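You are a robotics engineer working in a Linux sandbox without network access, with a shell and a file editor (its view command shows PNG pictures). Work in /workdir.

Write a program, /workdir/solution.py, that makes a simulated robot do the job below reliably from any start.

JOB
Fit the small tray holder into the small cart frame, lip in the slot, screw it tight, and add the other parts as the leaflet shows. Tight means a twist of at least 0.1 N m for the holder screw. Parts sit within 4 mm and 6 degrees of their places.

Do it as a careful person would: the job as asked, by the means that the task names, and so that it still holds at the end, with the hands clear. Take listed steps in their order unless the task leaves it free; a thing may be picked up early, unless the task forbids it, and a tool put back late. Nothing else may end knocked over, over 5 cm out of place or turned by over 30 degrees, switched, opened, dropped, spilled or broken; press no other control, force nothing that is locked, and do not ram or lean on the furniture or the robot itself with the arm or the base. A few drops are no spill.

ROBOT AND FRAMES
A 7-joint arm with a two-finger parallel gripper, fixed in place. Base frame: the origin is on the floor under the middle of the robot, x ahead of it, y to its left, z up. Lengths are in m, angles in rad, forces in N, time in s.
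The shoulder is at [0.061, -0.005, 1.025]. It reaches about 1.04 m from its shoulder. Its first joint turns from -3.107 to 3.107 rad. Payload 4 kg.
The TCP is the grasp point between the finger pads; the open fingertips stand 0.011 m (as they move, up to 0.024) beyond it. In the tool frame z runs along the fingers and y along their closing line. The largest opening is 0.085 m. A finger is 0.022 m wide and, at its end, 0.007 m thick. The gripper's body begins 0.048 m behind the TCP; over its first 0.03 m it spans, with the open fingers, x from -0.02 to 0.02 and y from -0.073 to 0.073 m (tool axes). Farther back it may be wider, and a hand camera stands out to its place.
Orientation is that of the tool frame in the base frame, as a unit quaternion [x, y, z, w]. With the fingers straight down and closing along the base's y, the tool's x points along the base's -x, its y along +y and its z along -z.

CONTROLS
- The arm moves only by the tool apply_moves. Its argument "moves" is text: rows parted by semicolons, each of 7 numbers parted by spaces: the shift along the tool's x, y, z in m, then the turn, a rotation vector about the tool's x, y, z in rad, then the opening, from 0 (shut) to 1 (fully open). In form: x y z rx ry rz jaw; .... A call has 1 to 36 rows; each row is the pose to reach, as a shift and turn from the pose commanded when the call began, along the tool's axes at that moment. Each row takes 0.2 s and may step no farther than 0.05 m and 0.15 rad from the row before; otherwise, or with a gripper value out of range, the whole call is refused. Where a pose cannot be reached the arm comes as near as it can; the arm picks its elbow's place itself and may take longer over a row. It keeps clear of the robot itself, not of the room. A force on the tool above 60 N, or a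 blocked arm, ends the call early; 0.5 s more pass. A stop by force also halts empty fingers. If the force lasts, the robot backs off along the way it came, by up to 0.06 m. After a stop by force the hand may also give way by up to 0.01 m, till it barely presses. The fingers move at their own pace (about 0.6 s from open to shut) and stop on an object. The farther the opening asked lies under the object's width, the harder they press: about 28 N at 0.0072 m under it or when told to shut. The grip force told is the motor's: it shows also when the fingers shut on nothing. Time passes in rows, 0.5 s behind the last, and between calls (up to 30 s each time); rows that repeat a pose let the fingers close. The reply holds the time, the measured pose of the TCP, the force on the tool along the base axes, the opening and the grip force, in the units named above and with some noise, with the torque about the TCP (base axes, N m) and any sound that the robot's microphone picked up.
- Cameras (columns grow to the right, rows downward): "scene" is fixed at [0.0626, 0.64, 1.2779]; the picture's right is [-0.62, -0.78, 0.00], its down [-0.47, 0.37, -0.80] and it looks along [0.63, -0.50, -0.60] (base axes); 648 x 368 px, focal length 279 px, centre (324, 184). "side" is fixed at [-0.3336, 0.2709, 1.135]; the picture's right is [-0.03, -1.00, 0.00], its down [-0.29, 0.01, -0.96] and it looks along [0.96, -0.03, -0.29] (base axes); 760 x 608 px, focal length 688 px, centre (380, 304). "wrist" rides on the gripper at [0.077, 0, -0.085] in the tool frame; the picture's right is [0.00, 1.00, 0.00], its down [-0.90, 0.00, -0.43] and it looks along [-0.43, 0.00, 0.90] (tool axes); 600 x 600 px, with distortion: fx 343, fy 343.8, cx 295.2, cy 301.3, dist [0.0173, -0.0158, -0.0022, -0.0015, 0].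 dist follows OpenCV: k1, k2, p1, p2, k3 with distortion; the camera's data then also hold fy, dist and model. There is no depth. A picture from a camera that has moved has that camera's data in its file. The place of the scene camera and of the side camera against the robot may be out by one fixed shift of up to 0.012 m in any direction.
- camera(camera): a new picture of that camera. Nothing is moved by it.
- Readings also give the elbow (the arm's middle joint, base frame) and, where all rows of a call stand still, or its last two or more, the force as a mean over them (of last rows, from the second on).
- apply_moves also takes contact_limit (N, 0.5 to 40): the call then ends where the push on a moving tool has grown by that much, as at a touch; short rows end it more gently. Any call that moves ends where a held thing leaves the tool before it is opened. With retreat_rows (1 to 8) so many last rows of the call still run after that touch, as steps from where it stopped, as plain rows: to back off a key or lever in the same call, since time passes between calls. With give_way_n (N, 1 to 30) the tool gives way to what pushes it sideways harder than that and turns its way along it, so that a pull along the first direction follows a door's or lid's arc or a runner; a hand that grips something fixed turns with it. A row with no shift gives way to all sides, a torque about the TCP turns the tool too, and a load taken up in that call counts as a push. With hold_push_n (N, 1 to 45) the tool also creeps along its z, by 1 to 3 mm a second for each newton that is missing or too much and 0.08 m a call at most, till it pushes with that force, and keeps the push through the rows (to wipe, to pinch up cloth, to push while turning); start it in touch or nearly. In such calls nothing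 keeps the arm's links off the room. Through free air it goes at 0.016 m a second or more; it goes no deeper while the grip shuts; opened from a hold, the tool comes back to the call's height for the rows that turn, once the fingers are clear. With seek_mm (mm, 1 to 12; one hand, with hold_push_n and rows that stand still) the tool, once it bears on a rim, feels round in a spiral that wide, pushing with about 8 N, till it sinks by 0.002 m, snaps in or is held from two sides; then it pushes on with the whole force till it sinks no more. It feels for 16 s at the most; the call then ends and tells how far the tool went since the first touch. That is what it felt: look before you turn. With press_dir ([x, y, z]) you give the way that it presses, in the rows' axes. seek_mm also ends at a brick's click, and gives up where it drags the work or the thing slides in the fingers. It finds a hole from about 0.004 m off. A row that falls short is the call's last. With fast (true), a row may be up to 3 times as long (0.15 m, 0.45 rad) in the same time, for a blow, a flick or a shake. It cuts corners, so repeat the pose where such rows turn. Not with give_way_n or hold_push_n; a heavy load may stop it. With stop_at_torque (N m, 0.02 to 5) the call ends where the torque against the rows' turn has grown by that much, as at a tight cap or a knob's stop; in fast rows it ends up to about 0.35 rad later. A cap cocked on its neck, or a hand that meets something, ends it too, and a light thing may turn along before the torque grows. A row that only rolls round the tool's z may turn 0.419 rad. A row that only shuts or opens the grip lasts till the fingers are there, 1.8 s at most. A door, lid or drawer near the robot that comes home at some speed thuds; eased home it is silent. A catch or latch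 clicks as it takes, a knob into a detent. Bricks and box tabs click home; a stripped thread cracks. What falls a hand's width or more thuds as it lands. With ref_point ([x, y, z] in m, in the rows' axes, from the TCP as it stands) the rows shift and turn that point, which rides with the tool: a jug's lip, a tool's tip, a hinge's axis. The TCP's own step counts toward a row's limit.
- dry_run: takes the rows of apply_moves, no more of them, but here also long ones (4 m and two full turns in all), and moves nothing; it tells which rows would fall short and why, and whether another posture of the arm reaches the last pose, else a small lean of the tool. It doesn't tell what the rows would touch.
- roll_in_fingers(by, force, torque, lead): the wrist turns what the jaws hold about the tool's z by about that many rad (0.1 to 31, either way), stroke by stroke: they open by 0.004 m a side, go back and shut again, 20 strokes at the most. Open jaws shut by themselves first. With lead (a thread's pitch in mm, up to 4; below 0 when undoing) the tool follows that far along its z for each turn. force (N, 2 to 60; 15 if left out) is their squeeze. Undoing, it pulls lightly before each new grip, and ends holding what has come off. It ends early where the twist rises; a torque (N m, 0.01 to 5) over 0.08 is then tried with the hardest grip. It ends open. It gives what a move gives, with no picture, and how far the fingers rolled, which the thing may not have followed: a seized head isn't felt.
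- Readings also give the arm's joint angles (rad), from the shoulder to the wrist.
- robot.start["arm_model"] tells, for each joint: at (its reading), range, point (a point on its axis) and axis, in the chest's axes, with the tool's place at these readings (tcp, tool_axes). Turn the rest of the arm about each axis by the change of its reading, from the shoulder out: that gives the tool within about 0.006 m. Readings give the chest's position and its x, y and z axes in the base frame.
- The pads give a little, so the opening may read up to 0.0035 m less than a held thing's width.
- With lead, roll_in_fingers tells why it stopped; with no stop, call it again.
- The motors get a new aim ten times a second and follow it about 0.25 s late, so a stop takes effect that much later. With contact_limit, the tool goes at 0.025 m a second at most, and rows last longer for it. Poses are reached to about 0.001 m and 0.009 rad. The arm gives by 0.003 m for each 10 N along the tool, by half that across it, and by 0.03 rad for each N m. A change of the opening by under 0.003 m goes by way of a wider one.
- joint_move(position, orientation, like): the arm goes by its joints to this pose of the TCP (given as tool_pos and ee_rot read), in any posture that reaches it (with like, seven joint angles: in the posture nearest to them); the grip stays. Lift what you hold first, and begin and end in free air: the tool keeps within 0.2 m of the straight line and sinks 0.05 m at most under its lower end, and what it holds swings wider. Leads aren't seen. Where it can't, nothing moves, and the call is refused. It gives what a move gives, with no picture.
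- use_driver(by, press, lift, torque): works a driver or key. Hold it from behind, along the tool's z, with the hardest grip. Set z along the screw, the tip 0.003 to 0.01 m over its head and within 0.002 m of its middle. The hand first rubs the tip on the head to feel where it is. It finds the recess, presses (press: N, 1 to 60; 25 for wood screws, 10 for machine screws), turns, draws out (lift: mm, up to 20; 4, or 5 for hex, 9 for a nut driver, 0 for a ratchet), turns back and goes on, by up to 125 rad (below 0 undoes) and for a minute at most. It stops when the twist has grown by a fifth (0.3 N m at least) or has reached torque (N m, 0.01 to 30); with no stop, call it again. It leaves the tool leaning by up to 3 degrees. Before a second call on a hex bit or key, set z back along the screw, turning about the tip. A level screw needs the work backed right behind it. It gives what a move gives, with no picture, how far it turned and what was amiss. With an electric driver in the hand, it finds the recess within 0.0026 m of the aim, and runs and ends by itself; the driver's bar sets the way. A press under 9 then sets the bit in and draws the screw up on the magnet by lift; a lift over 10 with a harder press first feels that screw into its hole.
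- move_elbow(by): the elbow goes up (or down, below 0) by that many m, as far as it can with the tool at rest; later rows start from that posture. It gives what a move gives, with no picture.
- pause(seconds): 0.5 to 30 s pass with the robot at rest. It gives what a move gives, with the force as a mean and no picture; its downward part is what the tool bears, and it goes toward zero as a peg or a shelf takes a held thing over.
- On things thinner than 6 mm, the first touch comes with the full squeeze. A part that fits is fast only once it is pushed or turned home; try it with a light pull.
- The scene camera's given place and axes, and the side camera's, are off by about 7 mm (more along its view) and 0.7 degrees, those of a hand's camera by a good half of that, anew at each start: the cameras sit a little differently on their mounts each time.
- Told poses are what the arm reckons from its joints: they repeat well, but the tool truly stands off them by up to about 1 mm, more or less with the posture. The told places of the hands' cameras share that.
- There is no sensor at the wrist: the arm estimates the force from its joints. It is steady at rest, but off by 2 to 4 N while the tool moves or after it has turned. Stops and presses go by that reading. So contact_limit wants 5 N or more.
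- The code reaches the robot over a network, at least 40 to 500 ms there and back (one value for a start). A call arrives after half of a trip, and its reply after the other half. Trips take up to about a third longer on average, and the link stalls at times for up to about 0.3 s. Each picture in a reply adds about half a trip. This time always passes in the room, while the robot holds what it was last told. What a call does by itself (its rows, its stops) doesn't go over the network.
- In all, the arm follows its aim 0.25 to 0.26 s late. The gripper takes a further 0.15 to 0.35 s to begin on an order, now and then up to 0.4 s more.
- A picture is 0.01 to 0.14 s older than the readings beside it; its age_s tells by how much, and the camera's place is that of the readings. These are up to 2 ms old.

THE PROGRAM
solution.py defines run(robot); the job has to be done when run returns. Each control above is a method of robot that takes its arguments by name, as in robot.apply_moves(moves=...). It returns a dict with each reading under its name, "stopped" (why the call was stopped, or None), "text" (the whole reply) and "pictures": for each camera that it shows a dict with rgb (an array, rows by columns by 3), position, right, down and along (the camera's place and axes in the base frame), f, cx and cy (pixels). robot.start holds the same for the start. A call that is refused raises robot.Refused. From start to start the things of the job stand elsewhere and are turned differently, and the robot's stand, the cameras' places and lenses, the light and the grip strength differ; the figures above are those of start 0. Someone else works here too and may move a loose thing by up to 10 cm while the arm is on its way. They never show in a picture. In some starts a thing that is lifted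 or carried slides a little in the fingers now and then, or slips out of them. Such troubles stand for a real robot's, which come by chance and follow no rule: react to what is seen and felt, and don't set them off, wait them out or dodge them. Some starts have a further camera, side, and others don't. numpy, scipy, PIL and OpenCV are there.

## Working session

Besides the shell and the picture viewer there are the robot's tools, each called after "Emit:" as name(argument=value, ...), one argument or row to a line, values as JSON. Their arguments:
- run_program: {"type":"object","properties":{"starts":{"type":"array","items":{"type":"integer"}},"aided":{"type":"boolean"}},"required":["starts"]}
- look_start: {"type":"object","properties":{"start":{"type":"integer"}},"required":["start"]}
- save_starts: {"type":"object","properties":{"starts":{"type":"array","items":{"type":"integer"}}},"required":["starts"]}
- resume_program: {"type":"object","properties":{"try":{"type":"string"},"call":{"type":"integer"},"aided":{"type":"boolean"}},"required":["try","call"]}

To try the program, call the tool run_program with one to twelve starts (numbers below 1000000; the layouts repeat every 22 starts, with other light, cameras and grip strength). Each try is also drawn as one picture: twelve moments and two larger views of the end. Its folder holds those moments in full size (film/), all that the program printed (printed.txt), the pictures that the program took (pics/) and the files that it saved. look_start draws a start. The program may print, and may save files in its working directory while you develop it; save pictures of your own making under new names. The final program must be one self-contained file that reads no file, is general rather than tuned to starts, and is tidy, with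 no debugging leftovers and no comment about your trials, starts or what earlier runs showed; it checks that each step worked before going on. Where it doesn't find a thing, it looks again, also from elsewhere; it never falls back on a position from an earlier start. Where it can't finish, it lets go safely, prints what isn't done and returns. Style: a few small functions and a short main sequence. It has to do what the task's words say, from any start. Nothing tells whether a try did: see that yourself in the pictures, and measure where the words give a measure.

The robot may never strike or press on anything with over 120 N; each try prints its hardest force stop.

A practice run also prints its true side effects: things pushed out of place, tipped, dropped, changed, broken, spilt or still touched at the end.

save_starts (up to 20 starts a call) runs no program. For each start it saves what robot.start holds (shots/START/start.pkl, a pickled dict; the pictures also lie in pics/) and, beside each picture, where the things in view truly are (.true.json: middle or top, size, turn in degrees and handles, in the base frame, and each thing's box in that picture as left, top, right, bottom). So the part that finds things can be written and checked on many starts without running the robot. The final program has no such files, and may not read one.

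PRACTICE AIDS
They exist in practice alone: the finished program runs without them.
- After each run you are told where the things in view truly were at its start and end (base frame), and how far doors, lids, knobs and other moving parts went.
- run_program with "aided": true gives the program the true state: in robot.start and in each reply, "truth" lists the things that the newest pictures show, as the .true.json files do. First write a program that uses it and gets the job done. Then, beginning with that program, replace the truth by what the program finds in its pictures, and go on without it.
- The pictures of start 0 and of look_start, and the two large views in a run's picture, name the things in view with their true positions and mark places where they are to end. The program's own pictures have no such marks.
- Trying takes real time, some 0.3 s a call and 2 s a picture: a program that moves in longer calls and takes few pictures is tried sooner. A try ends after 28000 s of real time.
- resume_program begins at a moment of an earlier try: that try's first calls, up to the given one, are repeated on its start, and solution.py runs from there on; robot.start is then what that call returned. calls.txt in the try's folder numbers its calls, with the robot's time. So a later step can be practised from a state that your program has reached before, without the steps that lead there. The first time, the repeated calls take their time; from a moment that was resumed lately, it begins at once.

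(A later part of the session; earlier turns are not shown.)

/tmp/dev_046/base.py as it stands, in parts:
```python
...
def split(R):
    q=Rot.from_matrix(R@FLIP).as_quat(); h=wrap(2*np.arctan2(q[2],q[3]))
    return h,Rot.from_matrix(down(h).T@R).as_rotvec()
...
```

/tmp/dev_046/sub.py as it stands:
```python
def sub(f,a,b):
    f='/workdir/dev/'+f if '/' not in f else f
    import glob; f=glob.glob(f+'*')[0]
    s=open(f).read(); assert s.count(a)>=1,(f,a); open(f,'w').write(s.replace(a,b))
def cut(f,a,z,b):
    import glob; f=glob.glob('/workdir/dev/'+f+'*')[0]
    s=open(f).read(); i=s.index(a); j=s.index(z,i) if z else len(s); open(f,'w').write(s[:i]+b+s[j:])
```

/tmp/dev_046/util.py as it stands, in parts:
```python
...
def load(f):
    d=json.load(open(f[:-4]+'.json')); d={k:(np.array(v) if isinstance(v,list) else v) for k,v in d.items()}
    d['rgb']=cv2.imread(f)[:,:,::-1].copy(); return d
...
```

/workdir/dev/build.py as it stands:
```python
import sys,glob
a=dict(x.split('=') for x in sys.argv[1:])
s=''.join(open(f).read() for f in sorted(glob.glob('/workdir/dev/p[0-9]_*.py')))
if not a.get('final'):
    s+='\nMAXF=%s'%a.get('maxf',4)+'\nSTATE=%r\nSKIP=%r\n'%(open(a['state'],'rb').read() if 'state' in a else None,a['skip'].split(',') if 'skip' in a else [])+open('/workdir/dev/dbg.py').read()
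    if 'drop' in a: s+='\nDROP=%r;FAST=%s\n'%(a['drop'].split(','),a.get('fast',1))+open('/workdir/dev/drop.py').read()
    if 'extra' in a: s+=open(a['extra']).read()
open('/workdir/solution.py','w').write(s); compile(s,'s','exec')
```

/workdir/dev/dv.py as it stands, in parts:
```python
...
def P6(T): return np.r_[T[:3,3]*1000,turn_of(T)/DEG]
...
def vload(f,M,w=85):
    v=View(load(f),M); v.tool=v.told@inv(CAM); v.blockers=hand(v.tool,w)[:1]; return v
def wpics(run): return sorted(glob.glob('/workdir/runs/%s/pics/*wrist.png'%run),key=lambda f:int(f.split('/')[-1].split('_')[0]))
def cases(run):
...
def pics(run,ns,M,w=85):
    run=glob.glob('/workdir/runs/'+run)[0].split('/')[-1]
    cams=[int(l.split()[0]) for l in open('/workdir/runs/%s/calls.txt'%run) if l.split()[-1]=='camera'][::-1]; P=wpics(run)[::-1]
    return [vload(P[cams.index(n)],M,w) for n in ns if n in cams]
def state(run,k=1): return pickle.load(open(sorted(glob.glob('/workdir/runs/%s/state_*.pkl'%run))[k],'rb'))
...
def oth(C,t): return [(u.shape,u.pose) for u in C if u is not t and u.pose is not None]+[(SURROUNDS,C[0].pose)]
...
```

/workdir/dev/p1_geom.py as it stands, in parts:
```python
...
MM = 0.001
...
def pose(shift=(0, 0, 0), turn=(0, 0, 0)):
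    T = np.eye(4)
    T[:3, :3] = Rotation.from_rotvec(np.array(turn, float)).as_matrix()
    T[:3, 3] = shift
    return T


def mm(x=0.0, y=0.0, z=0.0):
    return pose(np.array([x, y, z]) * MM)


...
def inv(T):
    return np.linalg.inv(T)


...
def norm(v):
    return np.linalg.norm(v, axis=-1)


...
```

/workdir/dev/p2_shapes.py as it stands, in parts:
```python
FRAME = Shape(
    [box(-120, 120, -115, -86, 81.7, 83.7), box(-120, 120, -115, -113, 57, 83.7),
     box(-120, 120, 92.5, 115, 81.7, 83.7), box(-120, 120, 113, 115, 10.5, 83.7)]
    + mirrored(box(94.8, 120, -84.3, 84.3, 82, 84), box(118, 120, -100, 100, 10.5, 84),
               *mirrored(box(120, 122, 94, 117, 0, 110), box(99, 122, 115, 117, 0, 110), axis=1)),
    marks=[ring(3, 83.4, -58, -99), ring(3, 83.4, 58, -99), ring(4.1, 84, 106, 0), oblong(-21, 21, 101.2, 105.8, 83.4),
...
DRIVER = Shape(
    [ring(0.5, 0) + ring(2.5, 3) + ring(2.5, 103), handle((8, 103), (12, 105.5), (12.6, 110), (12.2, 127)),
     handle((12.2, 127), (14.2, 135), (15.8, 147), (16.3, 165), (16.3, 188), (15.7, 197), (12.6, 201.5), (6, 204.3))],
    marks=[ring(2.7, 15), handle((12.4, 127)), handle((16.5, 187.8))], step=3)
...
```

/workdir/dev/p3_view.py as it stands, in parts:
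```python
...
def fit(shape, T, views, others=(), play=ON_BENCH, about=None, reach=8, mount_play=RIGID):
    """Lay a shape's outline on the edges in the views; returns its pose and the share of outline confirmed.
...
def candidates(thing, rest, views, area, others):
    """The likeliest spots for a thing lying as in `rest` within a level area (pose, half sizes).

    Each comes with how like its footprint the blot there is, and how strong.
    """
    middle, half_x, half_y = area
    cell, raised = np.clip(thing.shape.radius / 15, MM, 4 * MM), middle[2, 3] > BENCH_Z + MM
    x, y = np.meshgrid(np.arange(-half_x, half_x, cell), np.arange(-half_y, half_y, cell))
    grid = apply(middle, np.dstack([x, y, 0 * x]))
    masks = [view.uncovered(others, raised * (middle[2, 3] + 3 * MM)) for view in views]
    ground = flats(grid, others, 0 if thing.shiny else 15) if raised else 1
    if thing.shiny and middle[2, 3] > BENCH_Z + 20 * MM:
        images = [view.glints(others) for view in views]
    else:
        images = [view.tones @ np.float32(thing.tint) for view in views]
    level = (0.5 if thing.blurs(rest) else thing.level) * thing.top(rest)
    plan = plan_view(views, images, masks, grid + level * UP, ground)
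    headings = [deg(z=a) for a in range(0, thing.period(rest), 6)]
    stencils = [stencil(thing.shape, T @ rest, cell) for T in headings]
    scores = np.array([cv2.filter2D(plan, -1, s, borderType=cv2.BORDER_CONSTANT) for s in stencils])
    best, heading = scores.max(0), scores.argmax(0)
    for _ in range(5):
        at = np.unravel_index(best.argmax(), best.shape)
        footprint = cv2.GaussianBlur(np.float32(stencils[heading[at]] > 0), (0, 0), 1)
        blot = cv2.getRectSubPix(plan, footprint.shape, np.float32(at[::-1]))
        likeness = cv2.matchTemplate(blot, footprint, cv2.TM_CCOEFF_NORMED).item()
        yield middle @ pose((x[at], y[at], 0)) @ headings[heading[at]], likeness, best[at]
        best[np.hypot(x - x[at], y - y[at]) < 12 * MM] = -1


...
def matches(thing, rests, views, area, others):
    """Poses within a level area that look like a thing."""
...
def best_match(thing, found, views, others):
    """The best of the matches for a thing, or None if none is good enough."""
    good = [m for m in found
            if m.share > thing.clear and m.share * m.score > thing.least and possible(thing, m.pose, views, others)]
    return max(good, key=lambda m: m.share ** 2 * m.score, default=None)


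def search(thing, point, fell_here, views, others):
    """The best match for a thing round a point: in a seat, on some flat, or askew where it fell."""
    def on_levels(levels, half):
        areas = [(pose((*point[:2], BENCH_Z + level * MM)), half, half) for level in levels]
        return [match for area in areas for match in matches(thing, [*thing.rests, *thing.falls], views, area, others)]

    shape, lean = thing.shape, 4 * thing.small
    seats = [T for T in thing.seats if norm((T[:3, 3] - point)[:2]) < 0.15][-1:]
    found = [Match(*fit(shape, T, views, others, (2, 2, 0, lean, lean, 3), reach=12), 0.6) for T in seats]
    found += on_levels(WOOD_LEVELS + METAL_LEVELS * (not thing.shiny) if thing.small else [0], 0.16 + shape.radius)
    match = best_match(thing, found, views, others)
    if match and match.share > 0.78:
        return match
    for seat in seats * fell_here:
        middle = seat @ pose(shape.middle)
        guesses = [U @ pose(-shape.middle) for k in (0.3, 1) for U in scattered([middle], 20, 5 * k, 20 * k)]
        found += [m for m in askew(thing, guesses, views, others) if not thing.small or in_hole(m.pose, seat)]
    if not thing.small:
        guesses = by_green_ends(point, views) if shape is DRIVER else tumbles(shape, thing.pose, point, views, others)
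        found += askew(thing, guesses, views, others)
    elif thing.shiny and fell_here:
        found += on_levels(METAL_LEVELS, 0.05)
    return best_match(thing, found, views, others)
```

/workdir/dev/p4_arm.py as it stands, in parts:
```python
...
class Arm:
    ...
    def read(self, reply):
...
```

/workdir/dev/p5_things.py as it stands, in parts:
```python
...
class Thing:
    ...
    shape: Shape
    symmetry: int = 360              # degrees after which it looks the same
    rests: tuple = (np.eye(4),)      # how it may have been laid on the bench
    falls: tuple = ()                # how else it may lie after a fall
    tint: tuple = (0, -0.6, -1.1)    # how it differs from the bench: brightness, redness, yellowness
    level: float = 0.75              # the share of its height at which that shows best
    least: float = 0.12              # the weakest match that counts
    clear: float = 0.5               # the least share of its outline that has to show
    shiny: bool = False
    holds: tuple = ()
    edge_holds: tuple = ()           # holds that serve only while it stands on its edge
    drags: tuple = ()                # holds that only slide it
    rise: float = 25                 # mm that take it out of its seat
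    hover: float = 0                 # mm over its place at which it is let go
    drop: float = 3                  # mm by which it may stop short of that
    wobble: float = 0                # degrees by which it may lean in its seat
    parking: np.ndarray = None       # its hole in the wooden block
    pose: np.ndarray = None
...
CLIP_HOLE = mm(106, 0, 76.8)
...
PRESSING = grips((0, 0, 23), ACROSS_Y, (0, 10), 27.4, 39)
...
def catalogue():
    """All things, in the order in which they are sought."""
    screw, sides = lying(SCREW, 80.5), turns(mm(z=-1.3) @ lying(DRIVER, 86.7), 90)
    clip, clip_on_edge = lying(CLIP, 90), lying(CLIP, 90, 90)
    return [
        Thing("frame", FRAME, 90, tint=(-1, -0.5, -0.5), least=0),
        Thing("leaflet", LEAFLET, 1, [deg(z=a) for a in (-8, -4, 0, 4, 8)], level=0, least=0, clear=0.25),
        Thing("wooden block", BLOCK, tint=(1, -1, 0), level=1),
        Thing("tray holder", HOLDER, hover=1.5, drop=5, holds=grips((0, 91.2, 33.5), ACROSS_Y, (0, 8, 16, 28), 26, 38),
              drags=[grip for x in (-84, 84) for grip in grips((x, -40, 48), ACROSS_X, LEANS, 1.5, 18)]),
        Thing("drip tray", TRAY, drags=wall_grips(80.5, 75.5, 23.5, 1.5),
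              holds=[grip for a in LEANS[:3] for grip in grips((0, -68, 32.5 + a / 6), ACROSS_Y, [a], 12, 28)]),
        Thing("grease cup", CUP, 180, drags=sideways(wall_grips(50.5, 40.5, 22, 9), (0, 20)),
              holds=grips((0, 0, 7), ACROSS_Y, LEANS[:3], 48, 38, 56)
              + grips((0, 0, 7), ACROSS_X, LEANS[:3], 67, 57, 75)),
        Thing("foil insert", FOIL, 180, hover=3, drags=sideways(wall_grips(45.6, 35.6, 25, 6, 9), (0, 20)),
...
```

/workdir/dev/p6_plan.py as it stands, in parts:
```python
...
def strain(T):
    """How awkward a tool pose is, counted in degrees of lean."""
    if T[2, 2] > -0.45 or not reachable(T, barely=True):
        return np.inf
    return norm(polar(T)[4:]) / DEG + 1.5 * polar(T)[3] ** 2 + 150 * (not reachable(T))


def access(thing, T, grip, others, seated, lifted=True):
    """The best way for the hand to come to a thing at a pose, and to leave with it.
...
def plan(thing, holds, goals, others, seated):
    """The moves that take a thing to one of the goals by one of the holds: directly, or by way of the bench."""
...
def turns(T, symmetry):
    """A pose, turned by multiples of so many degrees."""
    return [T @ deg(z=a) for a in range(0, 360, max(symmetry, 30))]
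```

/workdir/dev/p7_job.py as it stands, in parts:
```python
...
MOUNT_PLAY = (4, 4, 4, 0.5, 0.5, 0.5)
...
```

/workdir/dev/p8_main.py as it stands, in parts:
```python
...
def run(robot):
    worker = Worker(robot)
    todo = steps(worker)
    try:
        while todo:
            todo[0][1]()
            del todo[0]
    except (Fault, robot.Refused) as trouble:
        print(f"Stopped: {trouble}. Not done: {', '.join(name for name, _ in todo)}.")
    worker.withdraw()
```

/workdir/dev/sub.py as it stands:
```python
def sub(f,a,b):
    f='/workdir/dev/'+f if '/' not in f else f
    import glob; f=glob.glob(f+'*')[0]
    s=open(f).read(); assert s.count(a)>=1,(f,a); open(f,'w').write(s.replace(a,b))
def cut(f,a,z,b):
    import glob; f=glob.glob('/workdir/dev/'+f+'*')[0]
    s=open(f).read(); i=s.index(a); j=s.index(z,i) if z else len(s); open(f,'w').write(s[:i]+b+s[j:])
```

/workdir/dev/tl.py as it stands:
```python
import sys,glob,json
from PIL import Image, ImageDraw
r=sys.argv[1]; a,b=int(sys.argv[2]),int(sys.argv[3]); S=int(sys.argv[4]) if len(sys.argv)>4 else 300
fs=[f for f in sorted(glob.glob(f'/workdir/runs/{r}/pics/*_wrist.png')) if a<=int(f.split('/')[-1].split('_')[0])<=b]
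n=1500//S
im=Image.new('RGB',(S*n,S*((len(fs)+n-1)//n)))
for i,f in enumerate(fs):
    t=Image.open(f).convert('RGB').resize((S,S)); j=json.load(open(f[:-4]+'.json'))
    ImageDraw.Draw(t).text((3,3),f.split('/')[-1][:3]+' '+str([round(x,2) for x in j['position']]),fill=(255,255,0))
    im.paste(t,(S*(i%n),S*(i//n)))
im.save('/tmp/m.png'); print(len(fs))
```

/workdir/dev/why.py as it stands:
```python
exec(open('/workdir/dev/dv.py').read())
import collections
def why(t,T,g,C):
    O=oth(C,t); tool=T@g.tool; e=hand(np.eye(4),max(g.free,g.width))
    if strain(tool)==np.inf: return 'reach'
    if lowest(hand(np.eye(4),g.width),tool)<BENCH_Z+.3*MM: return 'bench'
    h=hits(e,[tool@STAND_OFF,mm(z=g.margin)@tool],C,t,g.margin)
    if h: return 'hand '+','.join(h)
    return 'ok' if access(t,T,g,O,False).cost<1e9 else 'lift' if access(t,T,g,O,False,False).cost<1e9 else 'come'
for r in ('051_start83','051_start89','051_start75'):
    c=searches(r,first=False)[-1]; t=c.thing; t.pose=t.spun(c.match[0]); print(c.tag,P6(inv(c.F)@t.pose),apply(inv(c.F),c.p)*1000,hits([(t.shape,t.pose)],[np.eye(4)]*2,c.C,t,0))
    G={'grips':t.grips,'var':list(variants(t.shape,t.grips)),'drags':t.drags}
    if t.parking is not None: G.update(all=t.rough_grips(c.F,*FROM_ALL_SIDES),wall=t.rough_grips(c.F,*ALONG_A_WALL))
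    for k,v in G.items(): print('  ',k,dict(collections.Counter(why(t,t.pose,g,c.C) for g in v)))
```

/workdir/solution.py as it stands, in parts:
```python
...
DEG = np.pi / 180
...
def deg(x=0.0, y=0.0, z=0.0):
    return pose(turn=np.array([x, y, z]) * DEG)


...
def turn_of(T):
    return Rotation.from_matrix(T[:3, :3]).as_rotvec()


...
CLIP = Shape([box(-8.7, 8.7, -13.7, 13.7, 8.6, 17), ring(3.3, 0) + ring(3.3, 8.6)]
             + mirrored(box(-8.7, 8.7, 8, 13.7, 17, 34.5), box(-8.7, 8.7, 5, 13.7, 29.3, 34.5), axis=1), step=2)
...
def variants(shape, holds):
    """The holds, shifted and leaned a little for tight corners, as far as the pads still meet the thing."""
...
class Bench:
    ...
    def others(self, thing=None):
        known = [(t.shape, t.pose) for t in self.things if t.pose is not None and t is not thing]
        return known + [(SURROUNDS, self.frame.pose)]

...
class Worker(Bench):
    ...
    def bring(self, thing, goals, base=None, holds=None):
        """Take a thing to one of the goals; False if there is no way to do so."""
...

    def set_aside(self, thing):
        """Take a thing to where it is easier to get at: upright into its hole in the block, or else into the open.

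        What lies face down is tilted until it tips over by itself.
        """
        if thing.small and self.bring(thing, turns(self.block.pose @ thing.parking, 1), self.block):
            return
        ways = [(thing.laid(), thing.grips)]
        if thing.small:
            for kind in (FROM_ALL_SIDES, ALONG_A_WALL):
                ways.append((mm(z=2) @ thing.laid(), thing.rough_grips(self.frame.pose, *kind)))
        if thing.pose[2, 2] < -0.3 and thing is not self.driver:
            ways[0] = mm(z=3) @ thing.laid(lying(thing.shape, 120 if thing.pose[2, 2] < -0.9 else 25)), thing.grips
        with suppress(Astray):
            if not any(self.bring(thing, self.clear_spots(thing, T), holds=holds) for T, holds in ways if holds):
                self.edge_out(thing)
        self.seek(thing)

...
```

View /tmp/m.png

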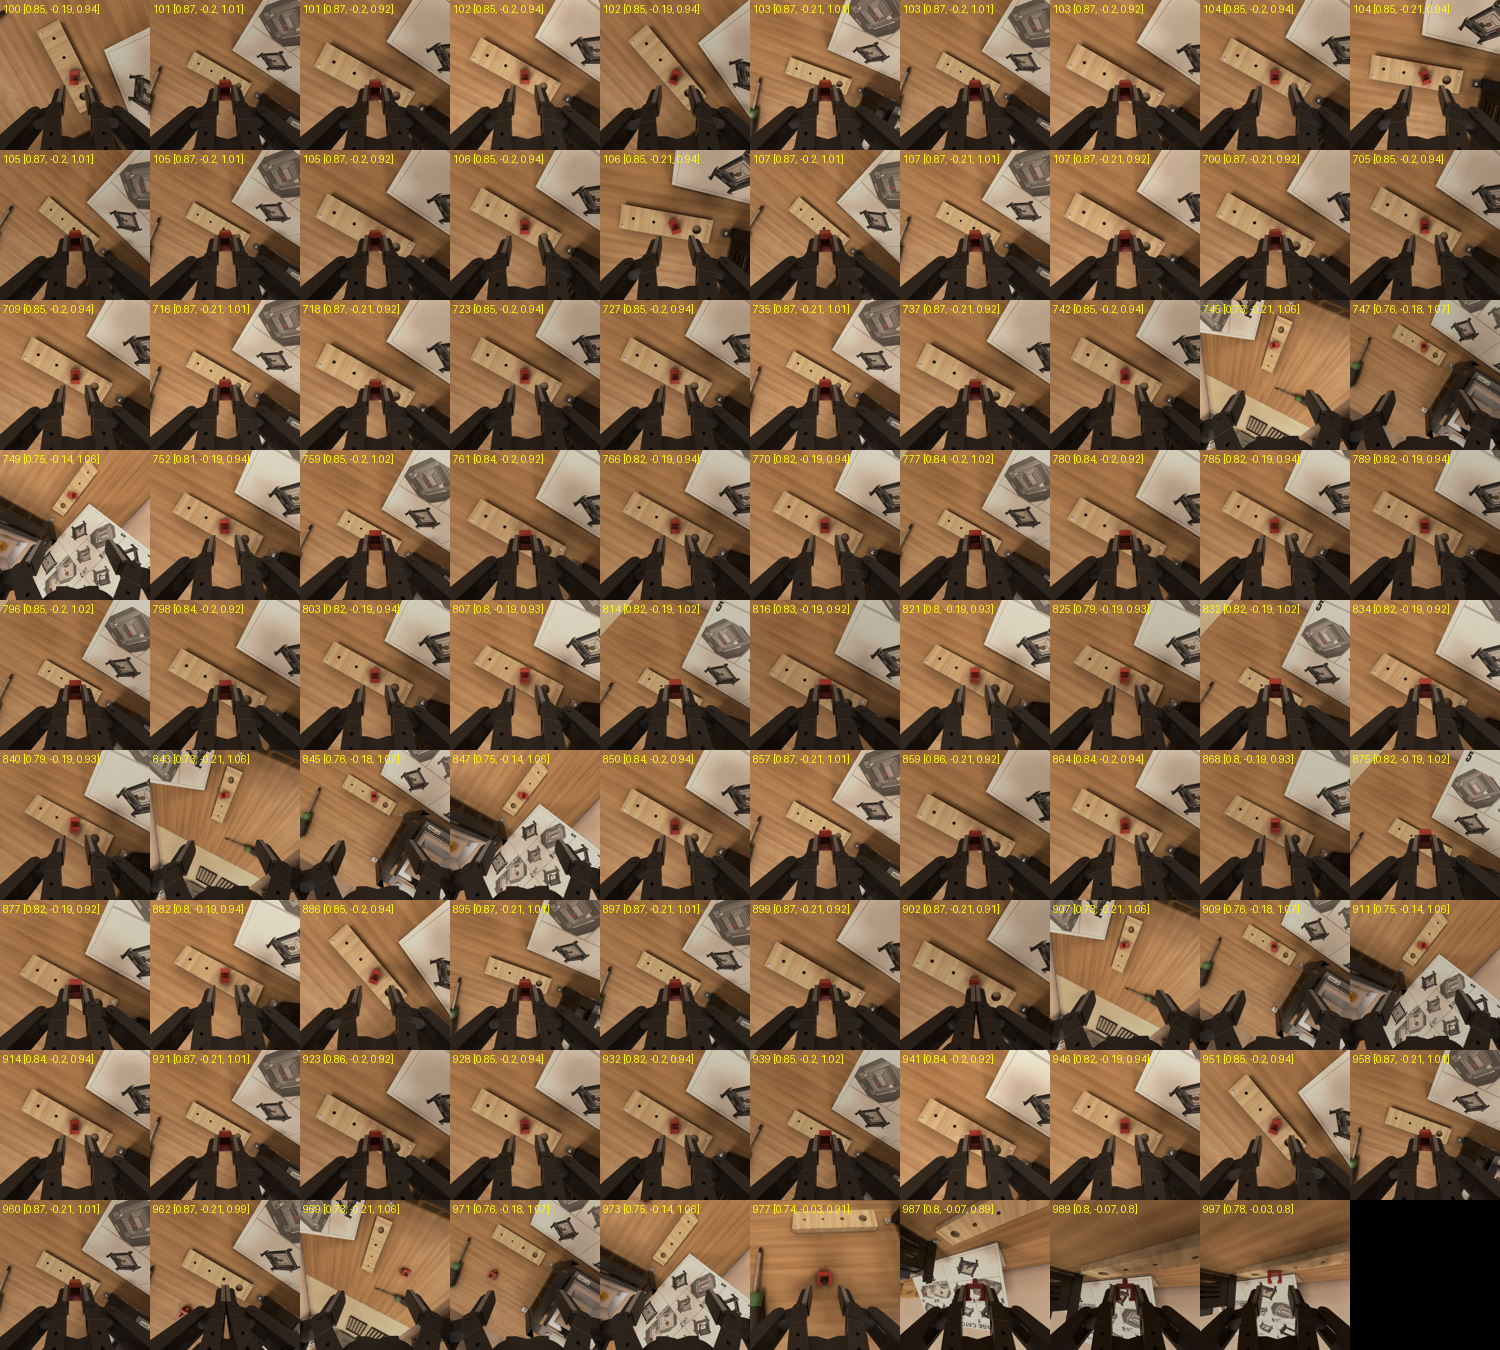

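```bash
cd /workdir; cat > /tmp/e.py <<'EOF'
exec(open('/workdir/dev/sub.py').read())
sub('p3','''y - y[at]) < 12 * MM] = -1''','''y - y[at]) < thing.apart * MM] = -1''')
sub('p5','''    shiny: bool = False
''','''    apart: float = 12                # mm between the spots at which it is tried
    shiny: bool = False
''')
sub('p5','''tint=(1, -1, 0), level=1),''','''tint=(1, -1, 0), level=1, clear=0.7, apart=60),''')
sub('p3','''    if not thing.small:
        guesses = by_green''','''    if shape is DRIVER or (thing.pan and thing.pose is not None):
        guesses = by_green''')
sub('p8','''    except (Fault, robot.Refused) as trouble:''','''    except Exception as trouble:  # whatever it is, the hand still has to let go safely''')
EOF
python /tmp/e.py; cat > /tmp/g.py <<'EOF'
exec(open('/workdir/dev/dv.py').read())
P,M=pickle.load(open('/tmp/s185.pkl','rb')); J=[('185',P[0],P[1],[vload(f,M) for f in wpics('077_start185')[2:-3]])]
C=catalogue()
for t,T in zip(C,P): t.pose=T
V=[vload(f,M) for f in wpics('077_start185')[-3:]]
for t in C[2:9]:
    T,t.pose=t.pose,None; m=search(t,P[0][:3,3],False,V,oth(C,t)[:-1]); print('search',t.name,m and (round(norm((m.pose-T)[:3,3])*1000,1),np.round(m[1:],2)),flush=True); t.pose=T
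def jobs():
    yield from J
    for run in sorted(glob.glob('runs/070_*')+glob.glob('runs/069_*')):
        run=run[5:]; st=state(run); yield run,st['things'][0]['pose'],st['things'][1 if run[:3]=='070' else 2]['pose'],pics(run,range(0,st['n']+1),st['mount'])[2:17]
for n,F,L,V in jobs():
    C=catalogue(); C[0].pose=F; C[1].pose=L; t=C[2]; Q=list(matches(t,t.rests,V,(F @ mm(0, 80), 0.59, 0.32),oth(C,t))); m=best_match(t,Q,V,oth(C,t))
    print(n[-3:],m and (P6(inv(F)@m.pose).round()[[0,1,5]],np.round(m[1:],2),[i//4 for i,q in enumerate(Q) if q is m]),flush=True)
EOF
cat > /tmp/h.py <<'EOF'
exec(open('/workdir/dev/why.py').read().split('for r in')[0])
c=pickle.load(open('runs/070_start148/cases.pkl','rb'))[-1]; F0=c['poses'][0]; M=np.eye(4); V=[vload(f,M) for f in wpics('077_start192')[2:17]]
T=max((fit(FRAME,F0@mm(x,y),V[1:5],reach=16) for x,y in [(0,0),(10,0),(-10,0)]),key=lambda r:r[1])[0]
F,s=fit(FRAME,T,V,mount_play=MOUNT_PLAY); F,s=fit(FRAME,F,V,mount_play=MOUNT_PLAY); print(P6(F0),P6(F),s)
C=catalogue()
for t,T in zip(C,c['poses']): t.pose=F@inv(F0)@T
pickle.dump([t.pose for t in C],open('/tmp/s192.pkl','wb'))
cl=C[9]; O=oth(C,cl); H=turns(C[2].pose@cl.parking,1); cl.seated=True
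for i,T in enumerate(H[:6]):
    cl.pose=T.copy(); t0=time.time(); m=plan(cl,PRESSING,turns(F@CLIP_HOLE,180),O,True)
    print(i*30,[round(k.cost) for k in m],[round(min(999,access(cl,T,g,O,True).cost)) for g in PRESSING],[round(min(999,strain(T@g.tool))) for g in PRESSING],[[round(k.cost) for k in plan(cl,cl.grips,[H[j],H[j+6]],O,True)] for j in range(6)],round(time.time()-t0),flush=True)
EOF
timeout 170 python /tmp/g.py > /tmp/g.txt 2>&1 & timeout 170 python /tmp/h.py; wait; sed 's/array//g' /tmp/g.txt
```

```text
[ 581.19 -308.97  740.     -0.     -0.   -134.98] [ 581.98 -307.88  740.     -0.     -0.   -135.  ] 0.912767108466324
0 [] [999, 999, 999, 999, 999, 999] [999, 999, 999, 999, 999, 999] [[41], [40], [41], [77], [77], [77]] 1
30 [] [999, 999, 999, 999, 999, 999] [999, 999, 999, 999, 999, 999] [[40], [40], [40], [77], [152], [81]] 1
60 [] [999, 999, 999, 999, 999, 999] [999, 999, 999, 999, 999, 999] [[41], [40], [41], [77], [82], [97]] 1
90 [58] [999, 999, 999, 999, 999, 999] [999, 999, 999, 999, 999, 999] [[77], [77], [77], [41], [40], [41]] 1
120 [33] [999, 999, 999, 999, 999, 999] [999, 999, 999, 999, 999, 999] [[77], [152], [82], [40], [40], [40]] 1
150 [34] [999, 999, 999, 999, 999, 999] [999, 999, 999, 999, 999, 999] [[77], [81], [97], [41], [40], [41]] 1
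search wooden block None
search tray holder (np.float64(0.3), ([0.77, 0.25]))
search drip tray (np.float64(0.5), ([0.78, 0.27]))
search grease cup None
search foil insert None
search screwdriver None
search strainer None
185 (([-275.,  100.,    0.]), ([1.  , 0.31]), [1])
133 None
134 None
135 None
136 None
137 None
138 None
139 None
140 None
141 None
142 None
143 None
144 None
145 (([-275.,  100.,   -0.]), ([1.  , 0.44]), [0])
146 (([-276.,  100.,   -0.]), ([1.  , 0.57]), [0])
147 (([-275.,  100.,    0.]), ([1.  , 0.48]), [0])
148 (([-275.,  100.,    0.]), ([1.  , 0.53]), [0])
149 (([-275.,  100.,    0.]), ([1.  , 0.49]), [0])
150 (([-274.,  101.,   -0.]), ([1.  , 0.39]), [0])
151 (([-275.,  100.,    0.]), ([1.  , 0.44]), [0])
152 (([-275.,  100.,    0.]), ([1.  , 0.54]), [0])
153 (([-275.,  100.,    0.]), ([1.  , 0.39]), [0])
154 (([-275.,  100.,    0.]), ([1.  , 0.45]), [0])
155 (([-276.,  100.,    0.]), ([1.  , 0.51]), [0])
156 (([-275.,  100.,    0.]), ([1.  , 0.42]), [0])
```

```bash
cd /workdir; cat > /tmp/e.py <<'EOF'
exec(open('/workdir/dev/sub.py').read())
sub('p7','''    def set_aside(self, thing):
''','''    def park(self, thing):
        """Stand a small thing in its hole in the block. A clip that stands there is turned to suit its last hold."""
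        def awkwardness(T):
            return min(access(thing, T, grip, self.others(thing), True).cost for grip in variants(CLIP, PRESSING))

        goals = turns(self.block.pose @ thing.parking, 1)
        if thing is self.clip and thing.seated:
            goals = sorted(goals, key=awkwardness)[:4]
        return self.bring(thing, goals, self.block)

    def set_aside(self, thing):
''')
sub('p7','''        if thing.small and self.bring(thing, turns(self.block.pose @ thing.parking, 1), self.block):''','''        if thing.small and self.park(thing):''')
EOF
python /tmp/e.py; cat > /tmp/g.py <<'EOF'
exec(open('/workdir/dev/dv.py').read())
for run in sorted(glob.glob('runs/069_*')):
    run=run[5:]; st=state(run); F=st['things'][0]['pose']; L=max((st['things'][i]['pose'] for i in (1,2)),key=lambda T:(inv(F)@T)[1,3]); V=pics(run,range(0,st['n']+1),st['mount'])[2:17]
    C=catalogue(); C[0].pose=F; C[1].pose=L; t=C[2]; Q=list(matches(t,t.rests,V,(F @ mm(0, 80), 0.59, 0.32),oth(C,t))); m=best_match(t,Q,V,oth(C,t))
    print(run[-3:],m and (P6(inv(F)@m.pose).round()[[0,1,5]],np.round(m[1:],2),[i//4 for i,q in enumerate(Q) if q is m]),flush=True)
C=catalogue()
for t,T in zip(C,pickle.load(open('/tmp/s192.pkl','rb'))): t.pose=T
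w=Worker.__new__(Worker); w.things=C; w.frame,w.block,w.clip=C[0],C[2],C[9]; cl=C[9]; cl.seated=True
for a in (0,30,60):
    cl.pose=C[2].pose@cl.parking@deg(z=a); t0=time.time()
    w.bring=lambda th,G,b:([round(turn_of(inv(b.pose)@T)[2]/DEG) for T in G],[(round(m.cost),m.grip.width) for m in plan(th,th.grips,G,w.others(th),True)])
    print(a,w.park(cl),round(time.time()-t0,1))
EOF
python dev/build.py maxf=1; timeout 170 python /tmp/g.py > /tmp/g.txt 2>&1 & for s in 9 4 17; do timeout 60 python dev/mock.py $s | head -3 | cut -c1-200; done; wait; sed 's/array//g' /tmp/g.txt;  python dev/build.py final=1; cp solution.py final_v3.py; diff final_v2.py final_v3.py; awk 'length>120' solution.py | wc -l; cut -c1-60 runs/077_start186/calls.txt | awk '{printf "%s:%.0f%s ", $1,$2,substr($4,1,1)}' | cut -c1-3800; python dev/tl.py 077_start186 60 420 166
```

```text
9 16s ok   
4 14s ok   
17 12s ok   
133 (([-275.,  100.,    0.]), ([1.  , 0.52]), [0])
134 (([-275.,  100.,    0.]), ([1.  , 0.46]), [0])
135 (([-275.,  100.,    0.]), ([1.  , 0.54]), [0])
136 (([-275.,  100.,   -0.]), ([1.  , 0.44]), [0])
137 (([-275.,  100.,    0.]), ([1. , 0.5]), [0])
138 (([-275.,  100.,    0.]), ([1.  , 0.47]), [0])
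139 (([-276.,  100.,    0.]), ([1.  , 0.41]), [0])
140 (([-275.,  100.,   -0.]), ([0.98, 0.62]), [0])
141 (([-275.,  100.,    0.]), ([1.  , 0.42]), [1])
142 (([-275.,  100.,    0.]), ([1.  , 0.44]), [0])
143 (([-275.,  100.,    0.]), ([1.  , 0.57]), [0])
144 (([-276.,  100.,    0.]), ([1. , 0.5]), [0])
0 ([120, -60, -30, 150], [(77, 27.4)]) 0.7
30 ([120, -60, -30, 150], [(81, 31)]) 0.6
60 ([120, -60, -30, 150], [(82, 27.4)]) 0.6
426c426
<         best[np.hypot(x - x[at], y - y[at]) < 12 * MM] = -1
---
>         best[np.hypot(x - x[at], y - y[at]) < thing.apart * MM] = -1
579c579
<     if not thing.small:
---
>     if shape is DRIVER or (thing.pan and thing.pose is not None):
866a867
>     apart: float = 12                # mm between the spots at which it is tried
1009c1010
<         Thing("wooden block", BLOCK, tint=(1, -1, 0), level=1),
---
>         Thing("wooden block", BLOCK, tint=(1, -1, 0), level=1, clear=0.7, apart=60),
1489a1491,1500
>     def park(self, thing):
>         """Stand a small thing in its hole in the block. A clip that stands there is turned to suit its last hold."""
>         def awkwardness(T):
>             return min(access(thing, T, grip, self.others(thing), True).cost for grip in variants(CLIP, PRESSING))
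> 
>         goals = turns(self.block.pose @ thing.parking, 1)
>         if thing is self.clip and thing.seated:
>             goals = sorted(goals, key=awkwardness)[:4]
>         return self.bring(thing, goals, self.block)
> 
1495c1506
<         if thing.small and self.bring(thing, turns(self.block.pose @ thing.parking, 1), self.block):
---
>         if thing.small and self.park(thing):
1683c1694
<     except (Fault, robot.Refused) as trouble:
---
>     except Exception as trouble:  # whatever it is, the hand still has to let go safely
0
1:8j 2:9p 3:9c 4:13j 5:14p 6:15c 7:17j 8:18p 9:18c 10:22a 11:22c 12:28a 13:29a 14:29c 15:35a 16:39a 17:40m 18:40c 19:47a 20:47c 21:50a 22:50c 23:52a 24:52c 25:54a 26:54c 27:56a 28:56c 29:59a 30:59c 31:61a 32:61c 33:64a 34:64c 35:66a 36:66c 37:68a 38:68c 39:70a 40:71m 41:72c 42:98a 43:100m 44:104a 45:104c 46:105a 47:108a 48:110a 49:112a 50:114a 51:117a 52:117c 53:122a 54:122c 55:123a 56:126a 57:128a 58:130a 59:130c 60:131a 61:134a 62:137a 63:137c 64:138a 65:142a 66:143a 67:145a 68:147a 69:150a 70:150c 71:154a 72:154c 73:155a 74:158a 75:160a 76:161a 77:163a 78:164a 79:164c 80:166a 81:169a 82:172a 83:173c 84:174a 85:178a 86:179a 87:181a 88:183a 89:186a 90:186c 91:188a 92:188c 93:190a 94:193a 95:194a 96:196a 97:196c 98:197a 99:198a 100:199a 101:200c 102:201a 103:205a 104:206a 105:242r 106:244a 107:249a 108:252a 109:289r 110:290a 111:296a 112:298a 113:299a 114:336r 115:337a 116:342a 117:344a 118:389r 119:391a 120:394a 121:395a 122:407r 123:408a 124:410a 125:410c 126:411a 127:413a 128:416a 129:417c 130:418a 131:422a 132:423a 133:425a 134:427a 135:429a 136:429c 137:432a 138:432c 139:433a 140:436a 141:437a 142:439a 143:440c 144:441a 145:442a 146:444a 147:444c 148:445a 149:448a 150:450a 151:486r 152:487a 153:493a 154:495a 155:533r 156:534a 157:540a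 158:542a 159:578r 160:579a 161:583a 162:588a 163:645r 164:646a 165:648a 166:648c 167:649a 168:654a 169:657a 170:661j 171:664a 172:669a 173:669c 174:670a 175:674a 176:676a 177:681a 178:682a 179:685a 180:689a 181:690a 182:690c 183:693a 184:693c 185:694a 186:698a 187:700a 188:701a 189:702a 190:704a 191:705a 192:706a 193:708a 194:709a 195:710a 196:712a 197:713a 198:714a 199:716a 200:717a 201:719a 202:720a 203:721a 204:723a 205:724a 206:726a 207:731a 208:734a 209:735a 210:737a 211:737c 212:739a 213:741a 214:742a 215:742c 216:744a 217:748a 218:749a 219:754a 220:755a 221:757a 222:757c 223:759a 224:759c 225:761a 226:782u 227:784a 228:788a 229:788a 230:789c 231:791a 232:791c 233:793a 234:794a 235:817u 236:819a 237:822a 238:822c 239:824a 240:824c 241:826a 242:830a 243:836a 244:838a 245:840a 246:842a 247:842c 248:843a 249:845a 250:848a 251:848c 252:849a 253:853a 254:855a 255:860a 256:861a 257:862a 258:866a 259:869a 260:870a 261:870c 262:872a 263:873c 264:874a 265:880a 266:885a 267:886a 268:888a 269:889c 270:890a 271:893a 272:898a 273:900a 274:904a 275:904c 276:905a 277:908a 278:910a 279:912a 280:914a 281:920a 282:920c 283:924a 284:924c 285:926a 286:929a 287:931a 288:933a 289:933c 290:934a 291:940a 292:943a 293:944c 294:945a 295:949a 296:950a 297:952a 298:954a 299:960a 300:960c 301:964a 302:964c 303:966a 304:969a 305:970a 306:972a 307:972c 308:974a 309:976a 310:980a 311:982a 312:984a 313:984c 314:985a 315:989a 316:990a 317:992a 318:995a 319:999a 320:999c 321:1001a 322:1002c 323:1003a 324:1006a 325:1008a 326:1010a 327:1010c 328:1011a 329:1016a 330:1019a 331:1019c 332:1020a 333:1024a 334:1025a 335:1027a 336:1030a 337:1032a 338:1032c 339:1035a 340:1035c 341:1036a 342:1039a 343:1041a 344:1043a 345:1043c 346:1044a 347:1047a 348:1050a 349:1050c 350:1052a 351:1056a 352:1057a 353:1059a 354:1061a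 355:1067a 356:1068m 357:1068c 358:1070a 359:1071c 360:1072a 361:1075a 362:1078a 363:1079a 364:1081a 365:1081c 366:1082a 367:1084a 
55
```

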